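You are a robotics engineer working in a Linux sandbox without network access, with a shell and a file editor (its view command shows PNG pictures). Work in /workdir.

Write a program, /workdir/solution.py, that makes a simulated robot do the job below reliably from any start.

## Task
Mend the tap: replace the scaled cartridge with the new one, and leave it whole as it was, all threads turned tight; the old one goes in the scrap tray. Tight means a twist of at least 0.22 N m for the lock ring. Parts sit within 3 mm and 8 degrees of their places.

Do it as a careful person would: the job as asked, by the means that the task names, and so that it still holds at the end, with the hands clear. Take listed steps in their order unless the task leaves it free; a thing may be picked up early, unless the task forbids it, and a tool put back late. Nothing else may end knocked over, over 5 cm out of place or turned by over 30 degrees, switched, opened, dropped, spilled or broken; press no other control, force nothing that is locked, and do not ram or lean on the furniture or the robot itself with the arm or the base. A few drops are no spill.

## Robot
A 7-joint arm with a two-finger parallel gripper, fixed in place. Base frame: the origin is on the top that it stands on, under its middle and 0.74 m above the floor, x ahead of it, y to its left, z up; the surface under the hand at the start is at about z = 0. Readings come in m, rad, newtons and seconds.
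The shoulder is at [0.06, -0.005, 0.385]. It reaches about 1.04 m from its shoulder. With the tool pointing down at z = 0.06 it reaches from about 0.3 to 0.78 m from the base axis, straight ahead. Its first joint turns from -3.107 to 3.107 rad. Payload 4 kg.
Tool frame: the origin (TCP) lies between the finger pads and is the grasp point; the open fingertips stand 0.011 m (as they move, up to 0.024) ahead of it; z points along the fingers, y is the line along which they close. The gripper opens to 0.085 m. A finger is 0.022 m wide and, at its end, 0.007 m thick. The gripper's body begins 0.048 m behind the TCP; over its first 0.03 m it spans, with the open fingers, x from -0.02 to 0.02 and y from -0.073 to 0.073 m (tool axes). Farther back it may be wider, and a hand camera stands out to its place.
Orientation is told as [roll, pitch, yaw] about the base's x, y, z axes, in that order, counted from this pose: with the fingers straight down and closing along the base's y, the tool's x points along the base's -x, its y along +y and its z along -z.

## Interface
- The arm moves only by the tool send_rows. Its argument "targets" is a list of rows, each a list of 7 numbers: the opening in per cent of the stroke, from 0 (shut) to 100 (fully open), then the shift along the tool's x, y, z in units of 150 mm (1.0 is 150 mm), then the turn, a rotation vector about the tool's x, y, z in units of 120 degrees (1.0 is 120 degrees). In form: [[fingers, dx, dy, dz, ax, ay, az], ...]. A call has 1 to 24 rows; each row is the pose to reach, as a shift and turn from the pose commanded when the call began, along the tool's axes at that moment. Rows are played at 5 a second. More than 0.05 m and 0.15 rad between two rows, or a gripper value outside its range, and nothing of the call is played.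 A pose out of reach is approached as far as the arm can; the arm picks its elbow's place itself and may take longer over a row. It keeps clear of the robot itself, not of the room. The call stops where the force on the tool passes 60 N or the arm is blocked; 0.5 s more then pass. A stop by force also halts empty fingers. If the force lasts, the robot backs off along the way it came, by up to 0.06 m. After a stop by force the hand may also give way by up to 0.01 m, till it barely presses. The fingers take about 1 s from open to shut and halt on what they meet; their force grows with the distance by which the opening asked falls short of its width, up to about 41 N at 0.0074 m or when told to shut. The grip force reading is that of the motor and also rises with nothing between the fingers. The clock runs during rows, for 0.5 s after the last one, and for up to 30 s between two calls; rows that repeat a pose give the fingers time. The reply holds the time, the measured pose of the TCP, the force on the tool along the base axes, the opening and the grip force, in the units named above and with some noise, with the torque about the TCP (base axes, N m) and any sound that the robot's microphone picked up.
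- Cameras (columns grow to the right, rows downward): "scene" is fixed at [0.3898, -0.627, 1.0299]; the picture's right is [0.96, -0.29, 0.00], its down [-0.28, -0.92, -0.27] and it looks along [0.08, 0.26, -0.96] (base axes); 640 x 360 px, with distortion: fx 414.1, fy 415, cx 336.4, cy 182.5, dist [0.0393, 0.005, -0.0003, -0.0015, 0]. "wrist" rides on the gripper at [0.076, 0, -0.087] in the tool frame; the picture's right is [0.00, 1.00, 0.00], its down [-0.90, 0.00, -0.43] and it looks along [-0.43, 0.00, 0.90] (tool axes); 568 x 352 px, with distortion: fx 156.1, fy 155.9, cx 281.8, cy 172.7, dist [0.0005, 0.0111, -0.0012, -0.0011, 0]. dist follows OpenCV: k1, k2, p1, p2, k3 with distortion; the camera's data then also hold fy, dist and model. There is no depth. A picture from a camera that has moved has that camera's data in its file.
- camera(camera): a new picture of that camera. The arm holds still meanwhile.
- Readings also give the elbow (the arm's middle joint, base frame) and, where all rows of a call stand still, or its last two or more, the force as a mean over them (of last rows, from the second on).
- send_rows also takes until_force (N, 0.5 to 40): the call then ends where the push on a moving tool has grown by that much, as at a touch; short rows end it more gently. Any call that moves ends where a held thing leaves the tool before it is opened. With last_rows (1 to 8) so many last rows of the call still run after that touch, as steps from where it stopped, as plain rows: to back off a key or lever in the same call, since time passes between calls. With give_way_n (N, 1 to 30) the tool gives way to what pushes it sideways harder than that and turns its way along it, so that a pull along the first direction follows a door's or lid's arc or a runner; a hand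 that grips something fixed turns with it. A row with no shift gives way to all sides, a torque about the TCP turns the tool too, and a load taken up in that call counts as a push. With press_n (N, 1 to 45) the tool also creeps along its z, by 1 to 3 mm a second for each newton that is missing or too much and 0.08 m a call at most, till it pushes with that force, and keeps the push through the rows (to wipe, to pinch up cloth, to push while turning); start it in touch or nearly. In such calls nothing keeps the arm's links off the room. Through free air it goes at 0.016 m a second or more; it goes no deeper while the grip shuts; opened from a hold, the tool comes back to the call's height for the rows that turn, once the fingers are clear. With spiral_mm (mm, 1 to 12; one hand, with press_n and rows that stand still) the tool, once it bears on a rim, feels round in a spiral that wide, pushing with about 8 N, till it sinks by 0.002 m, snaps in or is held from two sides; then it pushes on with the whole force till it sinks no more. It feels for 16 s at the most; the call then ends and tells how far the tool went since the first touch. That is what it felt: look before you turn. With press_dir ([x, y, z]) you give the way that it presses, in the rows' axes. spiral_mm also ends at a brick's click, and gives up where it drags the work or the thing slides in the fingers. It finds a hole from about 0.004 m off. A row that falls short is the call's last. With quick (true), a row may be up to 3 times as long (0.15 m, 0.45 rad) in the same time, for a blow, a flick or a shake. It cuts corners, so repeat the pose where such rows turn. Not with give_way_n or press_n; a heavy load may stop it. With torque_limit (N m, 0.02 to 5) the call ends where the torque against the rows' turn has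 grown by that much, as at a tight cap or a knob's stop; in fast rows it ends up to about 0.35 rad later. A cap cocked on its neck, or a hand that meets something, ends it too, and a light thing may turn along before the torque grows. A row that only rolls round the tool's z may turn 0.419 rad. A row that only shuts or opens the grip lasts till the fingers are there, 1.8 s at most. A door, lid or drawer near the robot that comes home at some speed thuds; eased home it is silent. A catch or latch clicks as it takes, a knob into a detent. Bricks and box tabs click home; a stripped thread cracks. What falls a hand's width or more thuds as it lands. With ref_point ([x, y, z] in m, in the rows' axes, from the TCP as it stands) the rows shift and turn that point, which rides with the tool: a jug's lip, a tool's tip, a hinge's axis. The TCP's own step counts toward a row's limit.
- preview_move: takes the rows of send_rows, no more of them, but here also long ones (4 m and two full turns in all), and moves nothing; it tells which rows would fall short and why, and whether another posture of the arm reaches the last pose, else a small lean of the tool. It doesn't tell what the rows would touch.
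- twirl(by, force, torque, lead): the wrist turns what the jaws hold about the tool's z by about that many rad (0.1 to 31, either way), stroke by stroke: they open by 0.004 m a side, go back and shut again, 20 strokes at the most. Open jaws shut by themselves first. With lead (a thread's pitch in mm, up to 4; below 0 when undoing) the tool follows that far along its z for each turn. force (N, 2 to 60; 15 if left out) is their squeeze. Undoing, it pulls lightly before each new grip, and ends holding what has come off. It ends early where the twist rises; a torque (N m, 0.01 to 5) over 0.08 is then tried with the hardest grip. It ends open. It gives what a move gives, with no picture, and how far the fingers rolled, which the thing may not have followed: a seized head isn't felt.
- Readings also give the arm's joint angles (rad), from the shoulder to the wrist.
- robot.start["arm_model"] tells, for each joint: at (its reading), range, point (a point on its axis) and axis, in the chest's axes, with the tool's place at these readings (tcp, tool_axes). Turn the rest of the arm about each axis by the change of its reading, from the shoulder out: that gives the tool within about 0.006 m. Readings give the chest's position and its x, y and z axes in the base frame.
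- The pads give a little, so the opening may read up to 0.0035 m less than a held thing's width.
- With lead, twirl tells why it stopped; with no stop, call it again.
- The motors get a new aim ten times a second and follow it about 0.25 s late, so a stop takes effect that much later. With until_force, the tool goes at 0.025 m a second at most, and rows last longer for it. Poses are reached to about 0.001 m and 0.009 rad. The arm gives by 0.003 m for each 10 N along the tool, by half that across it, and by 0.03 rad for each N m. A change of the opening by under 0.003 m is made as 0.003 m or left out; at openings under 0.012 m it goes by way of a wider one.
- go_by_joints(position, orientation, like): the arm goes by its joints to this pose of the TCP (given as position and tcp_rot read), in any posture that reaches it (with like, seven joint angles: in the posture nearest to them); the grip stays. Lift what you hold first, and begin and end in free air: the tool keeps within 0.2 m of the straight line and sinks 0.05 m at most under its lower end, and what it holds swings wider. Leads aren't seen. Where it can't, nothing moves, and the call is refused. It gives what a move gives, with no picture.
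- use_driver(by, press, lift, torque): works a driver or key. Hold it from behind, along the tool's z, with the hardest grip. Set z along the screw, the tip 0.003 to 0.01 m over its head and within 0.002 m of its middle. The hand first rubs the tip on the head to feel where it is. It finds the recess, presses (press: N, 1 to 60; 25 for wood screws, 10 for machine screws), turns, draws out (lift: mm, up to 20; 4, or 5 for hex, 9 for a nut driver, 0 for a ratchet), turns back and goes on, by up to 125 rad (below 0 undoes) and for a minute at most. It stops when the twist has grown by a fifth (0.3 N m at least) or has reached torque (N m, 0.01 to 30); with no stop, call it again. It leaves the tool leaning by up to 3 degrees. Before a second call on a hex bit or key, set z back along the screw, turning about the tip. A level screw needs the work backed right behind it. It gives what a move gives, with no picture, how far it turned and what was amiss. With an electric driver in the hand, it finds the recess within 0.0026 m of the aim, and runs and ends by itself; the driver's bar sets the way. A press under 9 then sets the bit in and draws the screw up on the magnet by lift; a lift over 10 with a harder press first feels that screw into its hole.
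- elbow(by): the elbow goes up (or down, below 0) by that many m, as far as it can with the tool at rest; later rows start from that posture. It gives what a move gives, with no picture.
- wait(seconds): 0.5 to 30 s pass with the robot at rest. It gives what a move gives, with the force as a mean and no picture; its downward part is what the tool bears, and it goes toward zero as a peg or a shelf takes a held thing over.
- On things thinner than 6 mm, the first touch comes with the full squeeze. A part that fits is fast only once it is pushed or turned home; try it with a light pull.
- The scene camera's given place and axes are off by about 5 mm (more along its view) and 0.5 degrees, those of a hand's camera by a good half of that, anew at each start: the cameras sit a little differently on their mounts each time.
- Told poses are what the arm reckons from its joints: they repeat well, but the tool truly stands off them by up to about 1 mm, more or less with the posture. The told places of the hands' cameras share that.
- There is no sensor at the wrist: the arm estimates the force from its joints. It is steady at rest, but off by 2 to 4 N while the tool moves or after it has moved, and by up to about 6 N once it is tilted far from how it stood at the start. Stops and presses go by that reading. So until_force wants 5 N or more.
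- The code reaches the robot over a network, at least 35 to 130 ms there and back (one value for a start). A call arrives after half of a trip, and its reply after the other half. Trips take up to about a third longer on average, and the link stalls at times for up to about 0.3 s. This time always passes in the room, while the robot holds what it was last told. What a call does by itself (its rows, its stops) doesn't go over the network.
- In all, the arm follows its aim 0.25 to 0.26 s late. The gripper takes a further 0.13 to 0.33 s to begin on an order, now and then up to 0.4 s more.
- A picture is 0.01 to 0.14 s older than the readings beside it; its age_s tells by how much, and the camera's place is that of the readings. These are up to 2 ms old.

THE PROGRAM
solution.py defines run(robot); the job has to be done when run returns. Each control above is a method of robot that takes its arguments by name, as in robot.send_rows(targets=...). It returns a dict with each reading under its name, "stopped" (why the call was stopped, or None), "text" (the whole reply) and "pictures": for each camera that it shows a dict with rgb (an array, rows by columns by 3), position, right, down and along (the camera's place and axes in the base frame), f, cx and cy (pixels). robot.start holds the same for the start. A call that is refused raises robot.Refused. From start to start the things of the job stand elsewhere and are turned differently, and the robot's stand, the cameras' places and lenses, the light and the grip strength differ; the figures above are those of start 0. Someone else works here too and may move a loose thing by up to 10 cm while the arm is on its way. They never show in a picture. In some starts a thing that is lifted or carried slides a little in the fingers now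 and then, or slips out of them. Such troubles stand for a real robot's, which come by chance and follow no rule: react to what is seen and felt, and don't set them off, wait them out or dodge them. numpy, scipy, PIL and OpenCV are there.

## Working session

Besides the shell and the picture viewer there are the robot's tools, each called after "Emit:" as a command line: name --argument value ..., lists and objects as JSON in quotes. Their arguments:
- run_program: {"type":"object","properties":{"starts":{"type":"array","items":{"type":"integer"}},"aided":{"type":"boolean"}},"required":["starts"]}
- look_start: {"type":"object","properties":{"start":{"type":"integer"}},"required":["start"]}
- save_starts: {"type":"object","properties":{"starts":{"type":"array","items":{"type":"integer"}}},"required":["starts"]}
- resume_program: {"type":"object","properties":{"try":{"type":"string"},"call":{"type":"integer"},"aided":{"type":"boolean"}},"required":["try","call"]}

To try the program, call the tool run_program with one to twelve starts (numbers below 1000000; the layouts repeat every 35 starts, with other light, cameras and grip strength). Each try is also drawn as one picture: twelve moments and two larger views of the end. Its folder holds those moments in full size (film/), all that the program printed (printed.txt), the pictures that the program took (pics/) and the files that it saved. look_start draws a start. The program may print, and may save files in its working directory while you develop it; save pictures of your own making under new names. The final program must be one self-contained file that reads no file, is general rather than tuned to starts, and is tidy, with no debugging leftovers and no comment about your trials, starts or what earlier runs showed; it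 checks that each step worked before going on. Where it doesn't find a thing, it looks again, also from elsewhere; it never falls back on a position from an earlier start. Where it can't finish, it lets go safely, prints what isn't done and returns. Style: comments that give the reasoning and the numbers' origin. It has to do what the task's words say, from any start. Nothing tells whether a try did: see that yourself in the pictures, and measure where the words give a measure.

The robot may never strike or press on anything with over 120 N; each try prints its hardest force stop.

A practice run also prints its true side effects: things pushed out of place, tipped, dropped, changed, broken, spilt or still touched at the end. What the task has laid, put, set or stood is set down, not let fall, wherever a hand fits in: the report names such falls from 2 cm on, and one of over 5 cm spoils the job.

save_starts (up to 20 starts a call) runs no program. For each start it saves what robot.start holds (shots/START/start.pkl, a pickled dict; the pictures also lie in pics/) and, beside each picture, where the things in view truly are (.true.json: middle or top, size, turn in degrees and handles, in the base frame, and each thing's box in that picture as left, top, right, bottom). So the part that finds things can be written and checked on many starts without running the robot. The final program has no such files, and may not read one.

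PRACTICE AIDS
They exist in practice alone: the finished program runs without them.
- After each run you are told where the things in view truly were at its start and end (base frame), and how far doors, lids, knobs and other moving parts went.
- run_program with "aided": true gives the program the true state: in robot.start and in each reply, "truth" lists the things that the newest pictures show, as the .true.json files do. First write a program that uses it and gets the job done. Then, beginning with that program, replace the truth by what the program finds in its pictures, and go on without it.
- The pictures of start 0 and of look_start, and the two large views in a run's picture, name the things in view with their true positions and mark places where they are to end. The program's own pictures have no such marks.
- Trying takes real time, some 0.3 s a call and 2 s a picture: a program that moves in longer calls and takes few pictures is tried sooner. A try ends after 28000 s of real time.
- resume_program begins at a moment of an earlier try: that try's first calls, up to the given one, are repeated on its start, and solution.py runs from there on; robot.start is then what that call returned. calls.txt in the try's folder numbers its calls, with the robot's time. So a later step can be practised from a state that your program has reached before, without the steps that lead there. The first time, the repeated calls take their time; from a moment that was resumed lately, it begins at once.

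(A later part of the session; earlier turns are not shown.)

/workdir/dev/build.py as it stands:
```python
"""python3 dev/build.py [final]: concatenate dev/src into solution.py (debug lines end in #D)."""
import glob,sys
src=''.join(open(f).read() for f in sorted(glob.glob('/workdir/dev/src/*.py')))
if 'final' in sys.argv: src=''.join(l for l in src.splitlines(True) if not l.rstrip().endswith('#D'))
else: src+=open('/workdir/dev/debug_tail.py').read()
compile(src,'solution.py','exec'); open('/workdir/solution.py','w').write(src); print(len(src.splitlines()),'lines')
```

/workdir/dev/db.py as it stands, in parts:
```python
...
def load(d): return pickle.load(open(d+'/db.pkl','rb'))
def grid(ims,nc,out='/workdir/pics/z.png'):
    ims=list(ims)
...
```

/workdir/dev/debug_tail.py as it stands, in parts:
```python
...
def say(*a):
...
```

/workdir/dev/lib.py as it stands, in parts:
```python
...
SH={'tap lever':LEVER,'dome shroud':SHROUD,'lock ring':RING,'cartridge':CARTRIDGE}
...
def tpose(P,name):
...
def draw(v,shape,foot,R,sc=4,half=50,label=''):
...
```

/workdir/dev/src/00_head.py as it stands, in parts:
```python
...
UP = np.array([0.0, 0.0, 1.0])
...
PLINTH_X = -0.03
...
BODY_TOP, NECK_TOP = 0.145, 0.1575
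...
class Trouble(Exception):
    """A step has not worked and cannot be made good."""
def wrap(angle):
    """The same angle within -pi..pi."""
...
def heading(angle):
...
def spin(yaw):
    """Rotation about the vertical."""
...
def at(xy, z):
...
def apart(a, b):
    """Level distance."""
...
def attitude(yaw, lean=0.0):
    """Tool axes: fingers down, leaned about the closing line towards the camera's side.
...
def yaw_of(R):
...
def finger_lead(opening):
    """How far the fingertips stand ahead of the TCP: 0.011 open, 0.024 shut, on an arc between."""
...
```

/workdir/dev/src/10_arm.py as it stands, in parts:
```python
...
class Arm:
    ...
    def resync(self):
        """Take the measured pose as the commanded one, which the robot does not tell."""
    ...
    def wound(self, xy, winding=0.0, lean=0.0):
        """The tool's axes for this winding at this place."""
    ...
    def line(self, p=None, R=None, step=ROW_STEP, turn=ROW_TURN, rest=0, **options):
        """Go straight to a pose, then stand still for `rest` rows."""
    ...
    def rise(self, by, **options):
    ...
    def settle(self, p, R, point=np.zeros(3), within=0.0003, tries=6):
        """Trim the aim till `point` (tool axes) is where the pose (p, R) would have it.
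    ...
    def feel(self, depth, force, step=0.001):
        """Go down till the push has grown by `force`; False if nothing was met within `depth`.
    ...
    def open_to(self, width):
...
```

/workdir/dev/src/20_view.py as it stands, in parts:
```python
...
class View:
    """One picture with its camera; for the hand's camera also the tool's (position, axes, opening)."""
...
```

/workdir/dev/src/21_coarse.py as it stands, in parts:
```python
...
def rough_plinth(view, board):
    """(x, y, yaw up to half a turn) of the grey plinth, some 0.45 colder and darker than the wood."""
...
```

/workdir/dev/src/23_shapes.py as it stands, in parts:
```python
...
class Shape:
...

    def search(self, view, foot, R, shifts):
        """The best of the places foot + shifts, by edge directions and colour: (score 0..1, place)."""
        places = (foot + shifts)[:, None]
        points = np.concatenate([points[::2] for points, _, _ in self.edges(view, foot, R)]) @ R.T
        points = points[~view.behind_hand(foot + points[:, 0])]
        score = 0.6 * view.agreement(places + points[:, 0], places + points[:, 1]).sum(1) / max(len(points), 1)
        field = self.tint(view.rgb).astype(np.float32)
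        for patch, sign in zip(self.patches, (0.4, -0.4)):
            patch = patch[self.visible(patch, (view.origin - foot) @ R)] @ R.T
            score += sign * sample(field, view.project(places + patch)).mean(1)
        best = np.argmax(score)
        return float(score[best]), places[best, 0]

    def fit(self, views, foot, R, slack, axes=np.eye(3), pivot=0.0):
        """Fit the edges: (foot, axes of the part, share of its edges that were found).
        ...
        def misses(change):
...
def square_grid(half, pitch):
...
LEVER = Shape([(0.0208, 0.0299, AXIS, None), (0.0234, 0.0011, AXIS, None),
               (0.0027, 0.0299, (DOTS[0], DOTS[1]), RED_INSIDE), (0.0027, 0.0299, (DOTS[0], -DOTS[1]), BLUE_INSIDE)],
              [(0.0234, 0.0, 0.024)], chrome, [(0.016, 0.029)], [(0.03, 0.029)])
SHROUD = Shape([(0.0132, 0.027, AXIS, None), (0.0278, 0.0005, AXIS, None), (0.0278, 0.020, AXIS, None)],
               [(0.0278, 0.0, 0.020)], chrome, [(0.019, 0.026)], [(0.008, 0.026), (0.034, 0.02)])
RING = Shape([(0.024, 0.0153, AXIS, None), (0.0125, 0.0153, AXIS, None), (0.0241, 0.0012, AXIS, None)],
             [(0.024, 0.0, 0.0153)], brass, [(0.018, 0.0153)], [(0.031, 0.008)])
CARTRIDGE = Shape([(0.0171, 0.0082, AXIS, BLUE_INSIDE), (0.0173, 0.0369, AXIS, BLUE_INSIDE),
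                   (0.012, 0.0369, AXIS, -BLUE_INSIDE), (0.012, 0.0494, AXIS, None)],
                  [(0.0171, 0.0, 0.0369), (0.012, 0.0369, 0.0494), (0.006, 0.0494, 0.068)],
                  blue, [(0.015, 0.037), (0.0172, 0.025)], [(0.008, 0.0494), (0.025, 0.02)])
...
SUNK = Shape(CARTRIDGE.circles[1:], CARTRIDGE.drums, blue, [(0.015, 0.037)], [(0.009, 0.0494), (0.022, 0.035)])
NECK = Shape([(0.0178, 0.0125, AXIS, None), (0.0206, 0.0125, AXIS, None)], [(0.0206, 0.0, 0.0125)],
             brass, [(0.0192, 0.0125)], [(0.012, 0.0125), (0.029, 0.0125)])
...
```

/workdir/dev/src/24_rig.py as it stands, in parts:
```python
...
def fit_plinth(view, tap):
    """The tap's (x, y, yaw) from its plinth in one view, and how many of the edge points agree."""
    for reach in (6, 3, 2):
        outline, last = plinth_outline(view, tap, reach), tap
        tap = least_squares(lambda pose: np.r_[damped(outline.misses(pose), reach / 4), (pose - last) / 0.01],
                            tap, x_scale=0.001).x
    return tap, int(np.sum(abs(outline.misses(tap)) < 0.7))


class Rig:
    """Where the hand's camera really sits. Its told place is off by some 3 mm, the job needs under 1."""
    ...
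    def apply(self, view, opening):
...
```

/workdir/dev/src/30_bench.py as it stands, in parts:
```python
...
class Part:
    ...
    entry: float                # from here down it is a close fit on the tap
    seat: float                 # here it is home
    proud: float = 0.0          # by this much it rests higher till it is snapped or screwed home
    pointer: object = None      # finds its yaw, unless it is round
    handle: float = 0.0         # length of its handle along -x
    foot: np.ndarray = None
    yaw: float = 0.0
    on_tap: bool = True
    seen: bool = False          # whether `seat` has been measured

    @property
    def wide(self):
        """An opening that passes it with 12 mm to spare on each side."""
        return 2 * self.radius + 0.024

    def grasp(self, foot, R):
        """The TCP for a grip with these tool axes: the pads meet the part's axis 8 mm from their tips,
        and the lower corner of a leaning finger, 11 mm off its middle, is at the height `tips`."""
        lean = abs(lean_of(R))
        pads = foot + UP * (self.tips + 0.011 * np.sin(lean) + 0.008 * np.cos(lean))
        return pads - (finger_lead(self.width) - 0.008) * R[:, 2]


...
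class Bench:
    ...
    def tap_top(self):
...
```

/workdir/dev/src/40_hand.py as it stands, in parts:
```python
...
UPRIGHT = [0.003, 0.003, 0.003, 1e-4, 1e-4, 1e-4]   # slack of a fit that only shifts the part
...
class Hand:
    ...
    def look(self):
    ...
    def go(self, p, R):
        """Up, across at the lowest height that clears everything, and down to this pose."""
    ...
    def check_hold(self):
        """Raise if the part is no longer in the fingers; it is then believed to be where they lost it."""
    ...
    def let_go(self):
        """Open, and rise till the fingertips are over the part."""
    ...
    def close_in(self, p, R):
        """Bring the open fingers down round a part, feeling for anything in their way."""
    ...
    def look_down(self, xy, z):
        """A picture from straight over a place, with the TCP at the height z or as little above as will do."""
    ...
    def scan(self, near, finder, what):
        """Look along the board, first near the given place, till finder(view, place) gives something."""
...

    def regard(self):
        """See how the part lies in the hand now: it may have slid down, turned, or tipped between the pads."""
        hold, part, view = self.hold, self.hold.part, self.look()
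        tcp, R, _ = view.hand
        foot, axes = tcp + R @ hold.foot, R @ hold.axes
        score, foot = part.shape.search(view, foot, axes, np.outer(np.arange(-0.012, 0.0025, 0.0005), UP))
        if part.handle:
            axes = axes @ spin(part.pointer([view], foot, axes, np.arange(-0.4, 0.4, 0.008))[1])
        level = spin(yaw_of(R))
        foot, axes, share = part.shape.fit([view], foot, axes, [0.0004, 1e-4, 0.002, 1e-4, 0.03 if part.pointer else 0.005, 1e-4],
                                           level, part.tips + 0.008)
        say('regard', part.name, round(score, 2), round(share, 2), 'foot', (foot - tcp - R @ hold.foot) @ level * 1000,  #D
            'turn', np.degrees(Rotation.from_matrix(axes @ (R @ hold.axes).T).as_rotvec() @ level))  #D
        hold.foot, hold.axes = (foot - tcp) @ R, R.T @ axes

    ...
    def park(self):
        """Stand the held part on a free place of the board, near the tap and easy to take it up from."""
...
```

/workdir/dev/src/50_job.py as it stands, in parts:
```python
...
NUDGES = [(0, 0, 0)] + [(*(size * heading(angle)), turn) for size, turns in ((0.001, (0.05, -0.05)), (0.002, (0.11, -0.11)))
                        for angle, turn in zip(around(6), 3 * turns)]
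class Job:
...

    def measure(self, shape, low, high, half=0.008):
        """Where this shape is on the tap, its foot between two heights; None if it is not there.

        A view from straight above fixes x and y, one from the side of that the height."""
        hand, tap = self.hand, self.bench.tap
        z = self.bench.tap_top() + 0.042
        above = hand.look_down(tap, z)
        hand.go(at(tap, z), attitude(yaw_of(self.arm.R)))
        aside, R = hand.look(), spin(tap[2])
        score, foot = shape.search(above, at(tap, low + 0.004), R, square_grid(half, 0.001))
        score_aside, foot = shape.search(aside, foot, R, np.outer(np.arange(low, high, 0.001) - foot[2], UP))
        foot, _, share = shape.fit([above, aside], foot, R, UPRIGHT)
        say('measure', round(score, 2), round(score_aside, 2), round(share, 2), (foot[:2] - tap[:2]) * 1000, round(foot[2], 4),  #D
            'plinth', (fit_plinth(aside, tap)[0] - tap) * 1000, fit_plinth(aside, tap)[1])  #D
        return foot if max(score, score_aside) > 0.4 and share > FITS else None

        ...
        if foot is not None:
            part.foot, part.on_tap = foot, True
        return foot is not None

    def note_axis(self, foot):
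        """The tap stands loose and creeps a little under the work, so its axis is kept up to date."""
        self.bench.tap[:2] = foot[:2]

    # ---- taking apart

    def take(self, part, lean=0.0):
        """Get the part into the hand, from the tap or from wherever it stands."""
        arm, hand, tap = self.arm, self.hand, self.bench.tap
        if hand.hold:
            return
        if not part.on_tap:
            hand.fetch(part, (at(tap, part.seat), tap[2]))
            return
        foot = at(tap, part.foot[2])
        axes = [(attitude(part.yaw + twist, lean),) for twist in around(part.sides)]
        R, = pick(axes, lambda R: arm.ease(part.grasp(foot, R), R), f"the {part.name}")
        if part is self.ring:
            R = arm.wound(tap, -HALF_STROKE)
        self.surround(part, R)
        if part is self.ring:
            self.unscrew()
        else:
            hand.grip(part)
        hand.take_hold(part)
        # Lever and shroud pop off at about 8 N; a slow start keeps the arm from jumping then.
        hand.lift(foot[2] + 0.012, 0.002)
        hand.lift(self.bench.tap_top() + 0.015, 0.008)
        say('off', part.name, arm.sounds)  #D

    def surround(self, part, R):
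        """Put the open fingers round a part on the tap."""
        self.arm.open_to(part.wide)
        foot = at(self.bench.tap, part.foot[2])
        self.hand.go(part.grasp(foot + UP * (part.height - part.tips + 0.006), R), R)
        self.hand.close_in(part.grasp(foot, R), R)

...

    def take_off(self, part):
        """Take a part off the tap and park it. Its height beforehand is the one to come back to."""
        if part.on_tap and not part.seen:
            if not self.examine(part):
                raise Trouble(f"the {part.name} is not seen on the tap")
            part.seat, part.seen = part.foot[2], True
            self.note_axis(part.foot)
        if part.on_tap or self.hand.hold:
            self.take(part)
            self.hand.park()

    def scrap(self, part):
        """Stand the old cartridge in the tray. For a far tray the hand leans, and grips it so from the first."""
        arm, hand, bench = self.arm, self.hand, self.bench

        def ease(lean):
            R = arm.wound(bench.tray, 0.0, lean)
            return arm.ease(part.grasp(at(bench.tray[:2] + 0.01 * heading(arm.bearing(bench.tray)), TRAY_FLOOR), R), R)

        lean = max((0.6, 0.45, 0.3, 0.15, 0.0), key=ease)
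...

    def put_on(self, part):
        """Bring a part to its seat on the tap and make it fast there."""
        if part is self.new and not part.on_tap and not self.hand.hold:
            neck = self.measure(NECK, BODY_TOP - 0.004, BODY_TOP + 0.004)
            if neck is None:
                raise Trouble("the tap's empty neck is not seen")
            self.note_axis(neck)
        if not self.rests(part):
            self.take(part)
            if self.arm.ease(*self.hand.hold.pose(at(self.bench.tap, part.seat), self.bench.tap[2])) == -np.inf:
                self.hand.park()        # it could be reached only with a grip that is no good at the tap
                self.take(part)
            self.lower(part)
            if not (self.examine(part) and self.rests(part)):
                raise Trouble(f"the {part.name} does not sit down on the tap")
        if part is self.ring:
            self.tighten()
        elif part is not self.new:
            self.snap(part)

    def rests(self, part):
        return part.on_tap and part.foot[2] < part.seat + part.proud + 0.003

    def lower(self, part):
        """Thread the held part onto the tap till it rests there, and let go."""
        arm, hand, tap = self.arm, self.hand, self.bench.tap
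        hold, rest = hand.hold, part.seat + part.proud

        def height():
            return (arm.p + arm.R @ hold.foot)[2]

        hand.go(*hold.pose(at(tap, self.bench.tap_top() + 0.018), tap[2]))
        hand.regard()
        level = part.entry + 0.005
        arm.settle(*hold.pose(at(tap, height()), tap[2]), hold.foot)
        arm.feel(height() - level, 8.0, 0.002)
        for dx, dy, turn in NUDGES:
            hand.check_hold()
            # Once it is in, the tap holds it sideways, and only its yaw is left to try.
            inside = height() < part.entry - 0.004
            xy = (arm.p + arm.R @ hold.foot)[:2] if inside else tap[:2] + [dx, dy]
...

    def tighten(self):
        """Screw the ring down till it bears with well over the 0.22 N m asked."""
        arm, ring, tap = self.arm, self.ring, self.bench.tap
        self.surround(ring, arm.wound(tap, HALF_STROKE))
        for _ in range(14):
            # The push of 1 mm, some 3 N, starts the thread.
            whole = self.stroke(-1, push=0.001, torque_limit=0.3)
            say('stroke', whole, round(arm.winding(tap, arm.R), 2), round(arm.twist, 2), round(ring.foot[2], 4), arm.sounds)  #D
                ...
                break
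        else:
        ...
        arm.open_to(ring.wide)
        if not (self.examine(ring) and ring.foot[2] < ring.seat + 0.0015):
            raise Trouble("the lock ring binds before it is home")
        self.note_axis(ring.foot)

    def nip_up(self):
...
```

View /workdir/runs/023_start19/film.png

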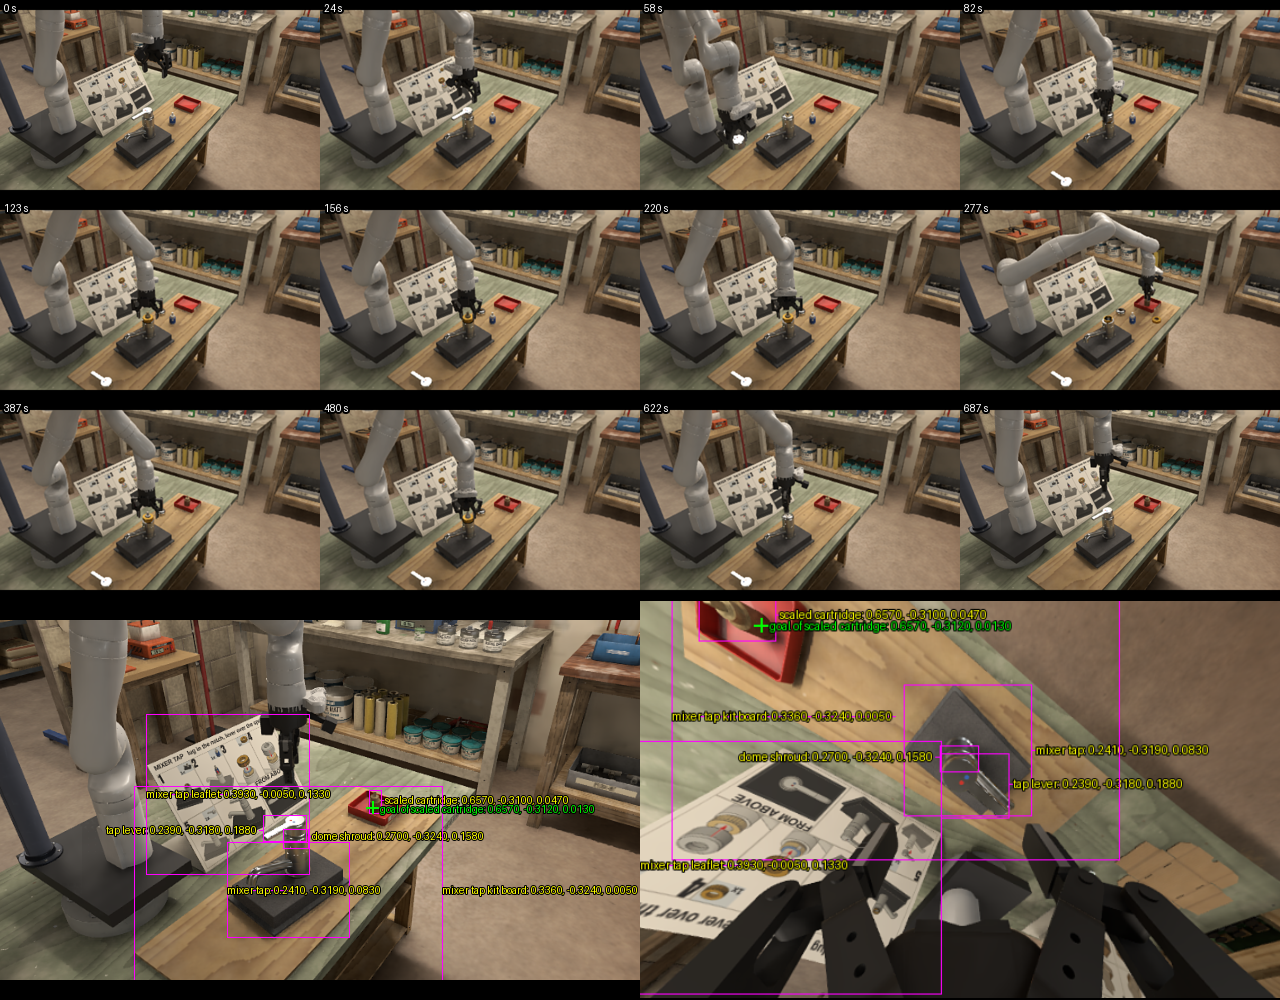

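```bash
cd /workdir && cat >> dev/lib.py <<'E'
def load2(d):
    """views (rig applied) of a debug run, indexed as the log's #n (1-based)"""
    D=pickle.load(open(d+'/db2.pkl','rb')); rig=Rig.__new__(Rig); rig.__dict__.update(D['rig']); V=[None]
    for P in D['pics']:
        P['rgb']=cv2.imdecode(P['rgb'],1); v=View(P)
        if P['cam']=='wrist': rig.apply(v,P['opening'])
        v.P=P; V.append(v)
    return V,D
E
cat > /tmp/a.py <<'E'
exec(open('/workdir/dev/lib.py').read())
V,D=load2('runs/023_start19'); tap=np.array([.2703,-.3233,-.1625]); ims=[]
for i,sh,z in ((9,LEVER,.1726),(10,LEVER,.1726),(12,SHROUD,.1447),(13,SHROUD,.1447),(42,SHROUD,.1447),(43,SHROUD,.1447),(20,NECK,.145),(26,SUNK,.1225)):
    ims.append(draw(V[i],sh,at(tap,z),spin(tap[2]),3,55,str(i)))
ims.append(draw(V[22],CARTRIDGE,np.array([.466,-.3286,.009]),np.eye(3),3,55))
ims.append(draw(V[36],SHROUD,np.array([.4988,-.2263,.009]),np.eye(3),3,55))
ims.append(draw(V[50],LEVER,np.array([-.0247,-.3419,.009]),spin(-1.58),3,55))
ims.append(draw(V[34],RING,at(tap,.1475),spin(-1.58),3,55))
grid(ims,4)
E
python3 /tmp/a.py; grep -v "truth\|grip lock\|stroke T" runs/023_start0/log.txt | cut -c1-150 | grep "measure\|examine\|lower\|press\|nip\|regard\|fetch\|pointer\|!"
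```

```text
42 #10 examine lever
48 #12 measure 0.35 0.56 0.83 [-0.1177  0.1186] 0.1727 plinth [-0.1188 -0.6362 -0.9865] 89
64 #12   !heard: pop
77 #13 examine shroud
83 #15 measure 0.58 0.58 0.58 [-0.0923  0.3327] 0.1457 plinth [-0.0263 -0.04   -2.6223] 94
96 #15   !heard: pop
108 #16 examine lock ring
114 #18 measure 0.91 0.78 0.77 [-0.0662 -0.1295] 0.1471 plinth [ 0.1694 -0.8467 -0.9896] 98
288 #23 measure 0.88 0.7 0.92 [0.2167 0.2647] 0.1434 plinth [ 0.0657 -0.7293 -2.5923] 95
292 #24 pointer 0.63 104.52844326923721
292 #24 fetch new cartridge twist 90.0 lean 0.3 winding 0.9696471125389001
316 #27 regard new cartridge 0.72 0.38 foot [ -0.6857   0.0113 -12.1738] turn [ 0.      0.6029 -0.    ]
337 #27 lower new cartridge 0 0 0 False -6.0 [-0.8, -0.6, 0.0] ['pop', 'pop']
340 #27 examine new cartridge
345 #29 measure 0.96 0.91 0.95 [-0.2176 -0.1816] 0.1212 plinth [ 0.0626 -1.1693 -2.7813] 99
353 #30 fetch lock ring twist 90.0 lean 0.0 winding -0.8344163087230436
372 #33 regard lock ring 0.82 0.79 foot [-0.0478  0.0421  0.0678] turn [0.     0.0205 0.    ]
382 #33 lower lock ring 0 0 0 True 0.4 [-1.7, 2.1, 2.8] ['pop', 'pop']
385 #33 examine lock ring
390 #35 measure 0.95 0.81 0.79 [-0.1964 -0.1996] 0.1516 plinth [ 0.132  -0.9889 -1.6978] 97
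517 #35 nip [0.58 0.2  0.57 0.51 0.58] ['pop', 'pop']
519 #35 examine lock ring
524 #37 measure 0.94 0.75 0.77 [-0.0264 -0.3143] 0.1477 plinth [-0.2489 -0.9368 -1.3621] 96
530 #38 fetch shroud twist 150.00000000000003 lean 0.0 winding 0.8707141574068533
550 #41 regard shroud 0.57 0.61 foot [-0.1227  0.0277 -0.0896] turn [ 0.     -0.0944 -0.    ]
569 #41 lower shroud 0 0 0 False -2.3 [-4.1, 2.0, 8.8] ['pop', 'pop']
572 #41 examine shroud
577 #43 measure 0.49 0.48 0.6 [ 0.2058 -0.2083] 0.1461 plinth [ 0.128  -0.498  -1.5679] 94
585 #43   !heard: snap
585 #43 press shroud 0.1955 [-1.4, 2.7, 0.6] ['snap']
586 #43 examine shroud
591 #45 measure 0.46 0.47 0.55 [-0.1879  0.1339] 0.1445 plinth [ 0.1384 -0.8093 -1.9255] 87
598 #46 pointer 0.82 -88.90677623674223
598 #46 fetch lever twist -180.0 lean 0.0 winding 0.024647021167898853
623 #49 regard lever 0.61 0.86 foot [-0.1988  0.0487  0.4631] turn [-0.002  -0.2991  0.3823]
631 #49 lower lever 0 0 0 True 11.4 [-3.3, 0.4, 0.7] ['snap']
639 #49 lower lever 0.001 0.0 0.05 True -1.6 [-2.2, 2.2, 2.8] ['snap']
642 #49 examine lever
648 #51 measure 0.35 0.62 0.84 [0.3463 0.0751] 0.1731 plinth [ 0.3779 -0.6493 -2.1598] 87
656 #51   !heard: snap
656 #51 press lever 0.2266 [-3.0, 1.1, 3.1] ['snap']
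657 #51 examine lever
662 #53 measure 0.37 0.51 0.87 [ 0.1067 -0.0205] 0.1721 plinth [ 0.3657 -0.6163 -0.8214] 86
```

View /workdir/pics/z.png

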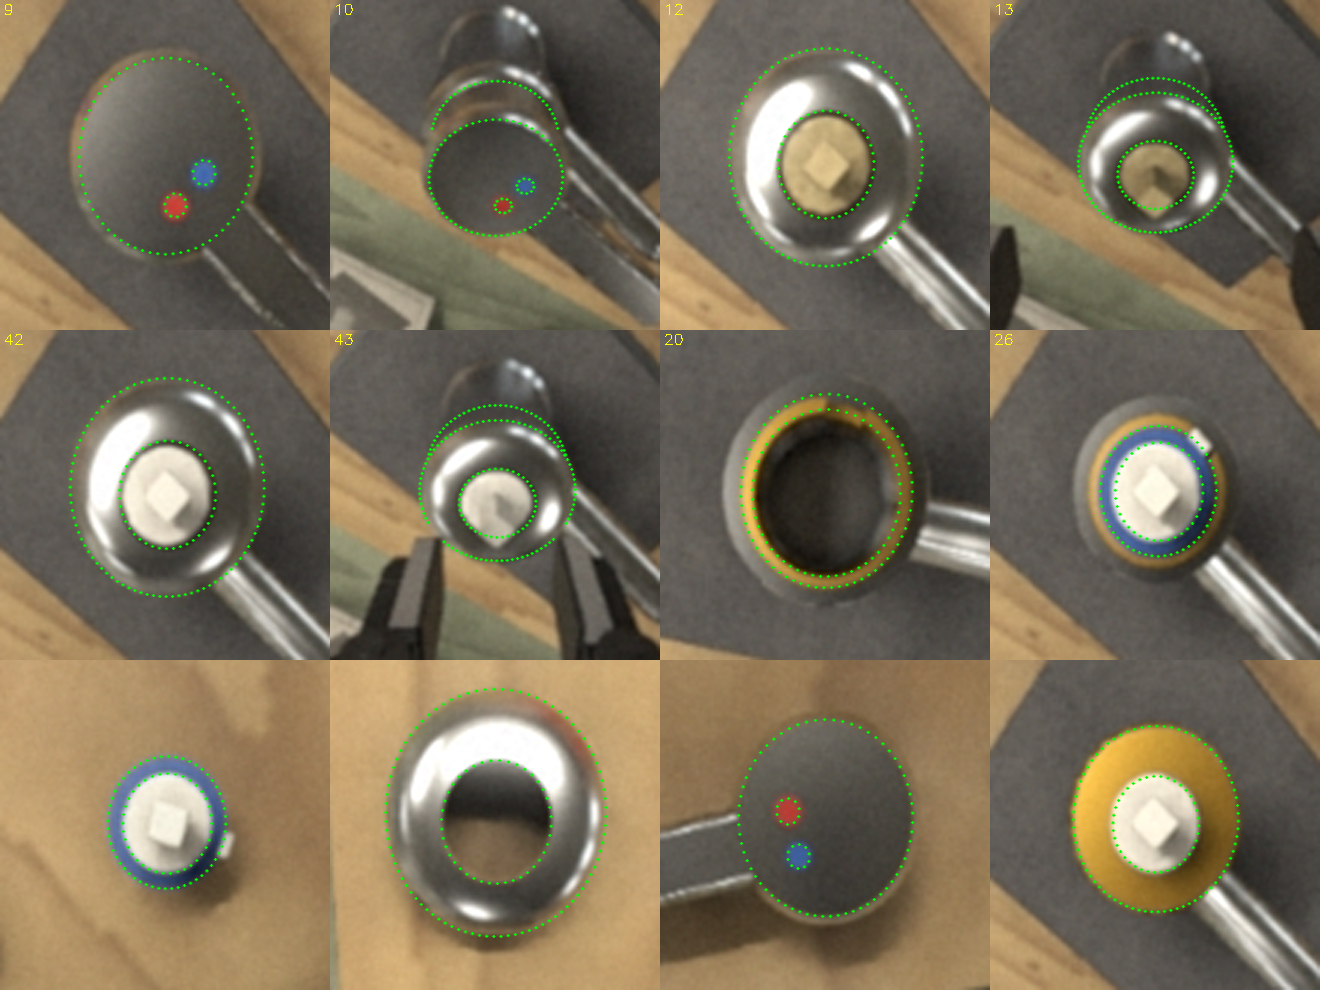

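```bash
cd /workdir && grep " #2[4-9] \| #4[6-9] \| #5[0-3] " runs/023_start0/log.txt | cut -c1-150; cat > /tmp/a.py <<'E'
exec(open('/workdir/dev/lib.py').read())
V,D=load2('runs/023_start0'); ims=[]
for i,n in ((25,'cartridge'),(26,'cartridge'),(27,'cartridge'),(49,'tap lever')):
    f,y,t=tpose(V[i].P,n); ims.append(draw(V[i],SH[n],f,spin(y),4,45,str(i)))
grid(ims,4)
v=V[27]; f,y,t=tpose(v.P,'cartridge')
print([round(CARTRIDGE.search(v,f,spin(y),np.array([[0,0,z]]))[0],2) for z in np.arange(-.014,.005,.001)])
E
python3 /tmp/a.py
```

```text
292 #24 spot new cartridge [ 0.6096 -0.4778  0.009 ] 0.95 1.0
292 #24 pointer 0.63 104.52844326923721
292 #24 fetch new cartridge twist 90.0 lean 0.3 winding 0.9696471125389001
296 #25 again new cartridge 0.84 [ 0. -2.  0.]
296 #25    joint [ 0.0468 -0.1751 -1.2959] [ 0.6096 -0.478   0.0077] 0.69
301 #26 again new cartridge 0.83 [ 0. -1.  0.]
301 #26    joint [ 0.5545 -0.6715  0.9095] [ 0.6102 -0.4787  0.0086] 0.74
308 #26 grip new cartridge 0.0092 40.2
316 #27       truth cartridge [0.354, -0.368, 0.205] 15.0 0
316 #27 regard new cartridge 0.72 0.38 foot [ -0.6857   0.0113 -12.1738] turn [ 0.      0.6029 -0.    ]
337 #27 lower new cartridge 0 0 0 False -6.0 [-0.8, -0.6, 0.0] ['pop', 'pop']
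340 #27 examine new cartridge
343 #28       truth cartridge [0.353, -0.367, 0.157] 15.0 0
345 #29 measure 0.96 0.91 0.95 [-0.2176 -0.1816] 0.1212 plinth [ 0.0626 -1.1693 -2.7813] 99
345 #29 STEP screw the lock ring tight
598 #46 spot lever [ 0.0581 -0.3858  0.009 ] 0.82 0.94
598 #46 pointer 0.82 -88.90677623674223
598 #46 fetch lever twist -180.0 lean 0.0 winding 0.024647021167898853
602 #47 again lever 0.76 [-1. -2.  0.]
602 #47    joint [-0.2555 -0.3603 -2.1708] [ 0.0578 -0.3862  0.0068] 0.69
610 #48 again lever 0.75 [0. 0. 0.]
610 #48    joint [-0.1996 -0.2543  0.5408] [ 0.0576 -0.3864  0.0074] 0.74
615 #48 grip lever 0.0464 41.4
623 #49       truth tap lever [0.323, -0.374, 0.223] 14.0 0
623 #49 regard lever 0.61 0.86 foot [-0.1988  0.0487  0.4631] turn [-0.002  -0.2991  0.3823]
631 #49 lower lever 0 0 0 True 11.4 [-3.3, 0.4, 0.7] ['snap']
639 #49 lower lever 0.001 0.0 0.05 True -1.6 [-2.2, 2.2, 2.8] ['snap']
642 #49 examine lever
647 #50       truth tap lever [0.323, -0.375, 0.189] 17.0 0
648 #51 measure 0.35 0.62 0.84 [0.3463 0.0751] 0.1731 plinth [ 0.3779 -0.6493 -2.1598] 87
656 #51   !heard: snap
656 #51 press lever 0.2266 [-3.0, 1.1, 3.1] ['snap']
657 #51 examine lever
659 #52       truth tap lever [0.322, -0.375, 0.188] 17.0 0
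662 #53 measure 0.37 0.51 0.87 [ 0.1067 -0.0205] 0.1721 plinth [ 0.3657 -0.6163 -0.8214] 86
662 #53 PRINT The tap is mended, and the scaled cartridge stands in the tray.
665 #53 END cpu 10
[0.63, 0.63, 0.64, 0.65, 0.67, 0.69, 0.7, 0.71, 0.71, 0.71, 0.7, 0.7, 0.7, 0.7, 0.7, 0.7, 0.7, 0.7, 0.71]
```

View /workdir/pics/z.png

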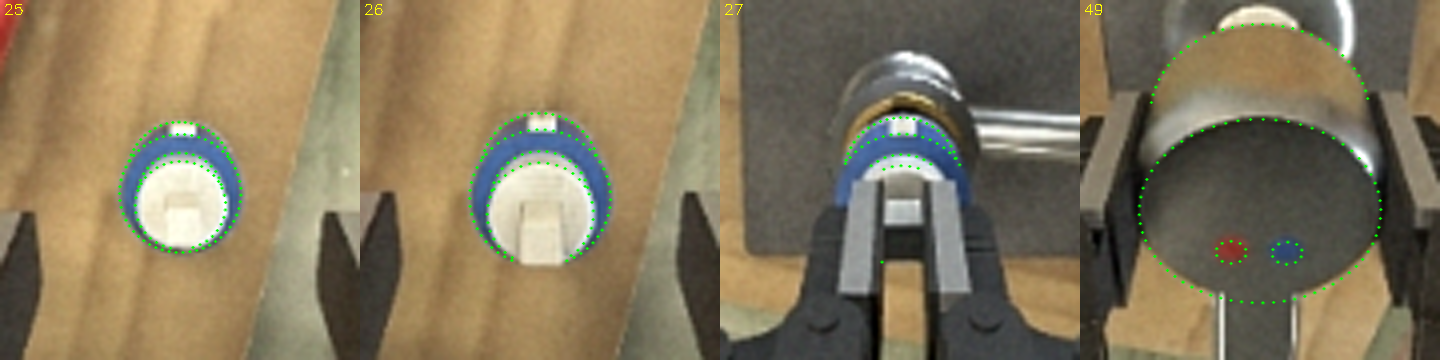

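```bash
cd /workdir && python3 - <<'E'
def sub(p,a,b,n=1):
    s=open(p).read(); assert s.count(a)>=1,(p,a); open(p,'w').write(s.replace(a,b) if n==0 else s.replace(a,b,n))
def between(p,a,b,new):
    s=open(p).read(); i=s.index(a); j=s.index(b,i); open(p,'w').write(s[:i]+new+s[j:])
open('dev/ed.py','w').write('''def sub(p,a,b,n=1):
    p='/workdir/dev/src/'+p; s=open(p).read(); assert s.count(a)>=1,(p,a); open(p,'w').write(s.replace(a,b) if n==0 else s.replace(a,b,n))
def between(p,a,b,new):
    p='/workdir/dev/src/'+p; s=open(p).read(); i=s.index(a); j=s.index(b,i) if b else len(s); open(p,'w').write(s[:i]+new+s[j:])
''')
exec(open('dev/ed.py').read())
sub('23_shapes.py','''    def search(self, view, foot, R, shifts):
        """The best of the places foot + shifts, by edge directions and colour: (score 0..1, place)."""''','''    def search(self, view, foot, R, shifts, cost=0.0):
        """The best of the places foot + shifts, by edge directions and colour: (score 0..1, place).

        With a `cost` for each m of shift, the part stays put unless the picture speaks against that."""''')
sub('23_shapes.py','best = np.argmax(score)\n        return float(score[best])','best = np.argmax(score - cost * np.linalg.norm(shifts, axis=1))\n        return float(score[best])')
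sub('40_hand.py','np.outer(np.arange(-0.012, 0.0025, 0.0005), UP))','np.outer(np.arange(-0.012, 0.0025, 0.0005), UP), 8.0)')
sub('40_hand.py','''    def regard(self):
        """See how the part lies in the hand now: it may have slid down, turned, or tipped between the pads."""
        hold, part, view = self.hold, self.hold.part, self.look()''','''    def regard(self, view):
        """See how the part lies in the hand now: it may have slid down, turned, or tipped between the pads."""
        hold, part = self.hold, self.hold.part''')
sub('30_bench.py','    seen: bool = False          # whether `seat` has been measured\n','')
sub('30_bench.py','''    def grasp(self''','''    @property
    def rests(self):
        """Whether it lies on the tap as deep as it goes by its own weight, or deeper."""
        return self.on_tap and self.foot[2] < self.seat + self.proud + 0.003

    def grasp(self''')
between('50_job.py','    def measure(','    # ---- taking apart','''    def tap_moved(self, view):
        """Check by its plinth that the tap stands where it stood; if not, find it anew."""
        bench, old = self.bench, self.bench.tap

        def finder(view, _):
            plinth = rough_plinth(view, bench.board)
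            if plinth is None:
                return None
            yaw = old[2] + wrap(2 * (plinth[2] - old[2])) / 2
            return fit_plinth(view, np.r_[plinth[:2] - PLINTH_X * heading(yaw), yaw])

        # One view of the plinth is good to 2 mm, so only more than that counts.
        tap = fit_plinth(view, old)
        say('plinth', tap if tap is None else (tap - old) * 1000)  #D
        if tap is None or apart(tap, old) > 0.004:
            tap = self.hand.scan(old, finder, "the tap")
        if apart(tap, old) < 0.004:
            return False
        self.note_tap(tap)
        return True

    def note_tap(self, tap):
        """The tap stands loose and creeps a little under the work; what is on it goes along."""
        for part in self.bench.parts:
            if part.rests:
                part.foot, part.yaw = at(tap, part.foot[2]), tap[2]
        self.bench.tap = tap

    def measure(self, shape, low, high):
        """Where this shape is on the tap, its foot between two heights; None if it is not there.

        A view from straight above fixes x and y, one from beside that the height."""
        hand, bench = self.hand, self.bench
        z = bench.tap_top() + 0.042
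        above = hand.look_down(bench.tap, z)
        hand.go(at(bench.tap, z), attitude(yaw_of(self.arm.R)))
        aside, R = hand.look(), spin(bench.tap[2])
        if self.tap_moved(aside):
            raise Trouble("the tap has been moved")
        score, foot = shape.search(above, at(bench.tap, low + 0.004), R, square_grid(0.008, 0.001))
        score_aside, foot = shape.search(aside, foot, R, np.outer(np.arange(low, high, 0.001) - foot[2], UP))
        foot, _, share = shape.fit([above, aside], foot, R, UPRIGHT)
        say('measure', round(score, 2), round(score_aside, 2), round(share, 2), (foot[:2] - bench.tap[:2]) * 1000, round(foot[2], 4))  #D
        # Chrome scores less here than on the wood, since the plinth behind it is grey too.
        return foot if max(score, score_aside) > 0.33 and share > 0.33 else None

    def examine(self, part, above=0.012):
        """Find a part on the tap, up to `above` over its seat; False if it is not there."""
        say('examine', part.name)  #D
        foot = self.measure(SUNK if part is self.new else part.shape, part.seat - 0.004, part.seat + above)
        if foot is None:
            return False
        part.foot, part.on_tap = at(foot, max(foot[2], part.seat)), True
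        if part.rests:      # the shroud's and the old cartridge's edges are too faint to give the axis
            faint = part in (self.shroud, self.old)
            self.note_tap(self.bench.tap if faint else np.r_[foot[:2], self.bench.tap[2]])
        return True

''')
sub('24_rig.py','''    """The tap's (x, y, yaw) from its plinth in one view, and how many of the edge points agree."""''','''    """The tap's (x, y, yaw) from its plinth in one view, or None; of some 130 edge points 75 or more agree."""''')
sub('24_rig.py','return tap, int(np.sum(abs(outline.misses(tap)) < 0.7))','return tap if np.sum(abs(outline.misses(tap)) < 0.7) > 40 else None')
sub('50_job.py','''        foot = at(tap, part.foot[2])
        axes''','''        foot = part.foot
        axes''')
sub('50_job.py','''        foot = at(self.bench.tap, part.foot[2])
        self.hand.go(part.grasp(foot + UP * (part.height - part.tips + 0.006), R), R)
        self.hand.close_in(part.grasp(foot, R), R)''','''        self.hand.go(part.grasp(part.foot + UP * (part.height - part.tips + 0.006), R), R)
        self.hand.close_in(part.grasp(part.foot, R), R)''')
between('50_job.py','    def take_off(','    def scrap(','''    def take_off(self, part):
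        """Take a part off the tap and park it."""
        if part.on_tap:
            if not self.examine(part, 0.045):
                raise Trouble(f"the {part.name} is not seen on the tap")
            self.take(part)
            self.hand.park()

''')
between('50_job.py','    def put_on(','    def tighten(','''    def put_on(self, part):
        """Bring a part to its seat on the tap and make it fast there."""
        hand, bench = self.hand, self.bench
        if part is self.new and not part.on_tap:
            neck = self.measure(NECK, BODY_TOP - 0.004, BODY_TOP + 0.004)
            if neck is None:
                raise Trouble("the tap's empty neck is not seen")
            self.note_tap(np.r_[neck[:2], bench.tap[2]])
        if not part.rests:
            self.take(part)
            if self.arm.ease(*hand.hold.pose(at(bench.tap, part.seat), bench.tap[2])) == -np.inf:
                hand.park()        # it could be reached only with a grip that is no good at the tap
                self.take(part)
            self.lower(part)
            if not (self.examine(part) and part.rests):
                raise Trouble(f"the {part.name} does not sit down on the tap")
        if part is self.ring:
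            self.tighten()
        elif part is not self.new:
            self.snap(part)

    def lower(self, part):
        """Thread the held part onto the tap till it rests there, and let go."""
        arm, hand, tap = self.arm, self.hand, self.bench.tap
        hold, rest = hand.hold, part.seat + part.proud

        def height():
            return (arm.p + arm.R @ hold.foot)[2]

        def aim(xy, z, turn=0.0):
            pose = hold.pose(at(xy, z), tap[2] + turn)
            arm.line(*pose)
            arm.settle(*pose, hold.foot)

        hand.go(*hold.pose(at(tap, self.bench.tap_top() + 0.018), tap[2]))
        view = hand.look()
        hand.regard(view)
        if self.tap_moved(view):
            raise Trouble("the tap has been moved")
        aim(tap, height())
        arm.feel(height() - part.entry - 0.005, 8.0, 0.002)
        arm.sounds.clear()
        stops_inside = 0
        for tried, (dx, dy, turn) in enumerate(NUDGES):
            # Once it is in, the tap holds it sideways, and only its yaw is left to try.
            xy = (arm.p + arm.R @ hold.foot)[:2] if stops_inside else tap[:2] + [dx, dy]
            aim(xy, height() + 0.003 * bool(tried), turn if part.pointer else 0.0)
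            say('  off', ((arm.p + arm.R @ hold.foot)[:2] - tap[:2]) * 1000)  #D
            touched = arm.feel(height() - rest + 0.015, 6.0)
            hand.check_hold()
            say('lower', part.name, round(dx * 1000, 1), round(dy * 1000, 1), turn, touched, round((height() - rest) * 1000, 1), arm.reply["contact_force"], arm.sounds)  #D
            stops_inside += height() < part.entry - 0.008
            # It may only seem high for having slid in the fingers; a look will tell, once it cannot fall.
            if height() < rest + 0.0035 or stops_inside > 3:
                if tried and part is self.lever:
                    arm.line(R=spin(-turn) @ arm.aim_R)
                hand.let_go()
                return
        raise Trouble(f"the {part.name} jams on the tap")

    def snap(self, part):
        """Press a part home with the fingertips, since it would slide through a grip at the 25 N needed."""
        arm, hand, tap = self.arm, self.hand, self.bench.tap
        opening = 0.030 if part is self.shroud else 0.012      # on the shroud, astride the cartridge's collar
        home = part.seat + part.height + finger_lead(opening)
        arm.open_to(opening)
        for force in (30.0, 40.0):
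            hand.go(at(tap, home + 0.008), arm.wound(tap))
            arm.feel(0.024, force, 0.0012)
            high = arm.p[2] - home
            say('press', part.name, round(high * 1000, 1), arm.reply["contact_force"], arm.sounds)  #D
            arm.resync()
            arm.rise(0.025, step=0.01)
            # It snaps audibly. The fingertips give its height to 1 mm, half of what it sinks in snapping.
            if high < (0.002 if "snap" in arm.sounds else 0.0005 if force > 30 else -np.inf):
                part.foot = at(tap, part.seat)
                return
        raise Trouble(f"the {part.name} does not snap home")

''')
sub('50_job.py','''ring.foot[2] < ring.seat + 0.0015):
            raise Trouble("the lock ring binds before it is home")
        self.note_axis(ring.foot)
''','''ring.foot[2] < ring.seat + 0.002):
            raise Trouble("the lock ring binds before it is home")
''')
E
python3 dev/build.py
```

```text
1567 lines
```

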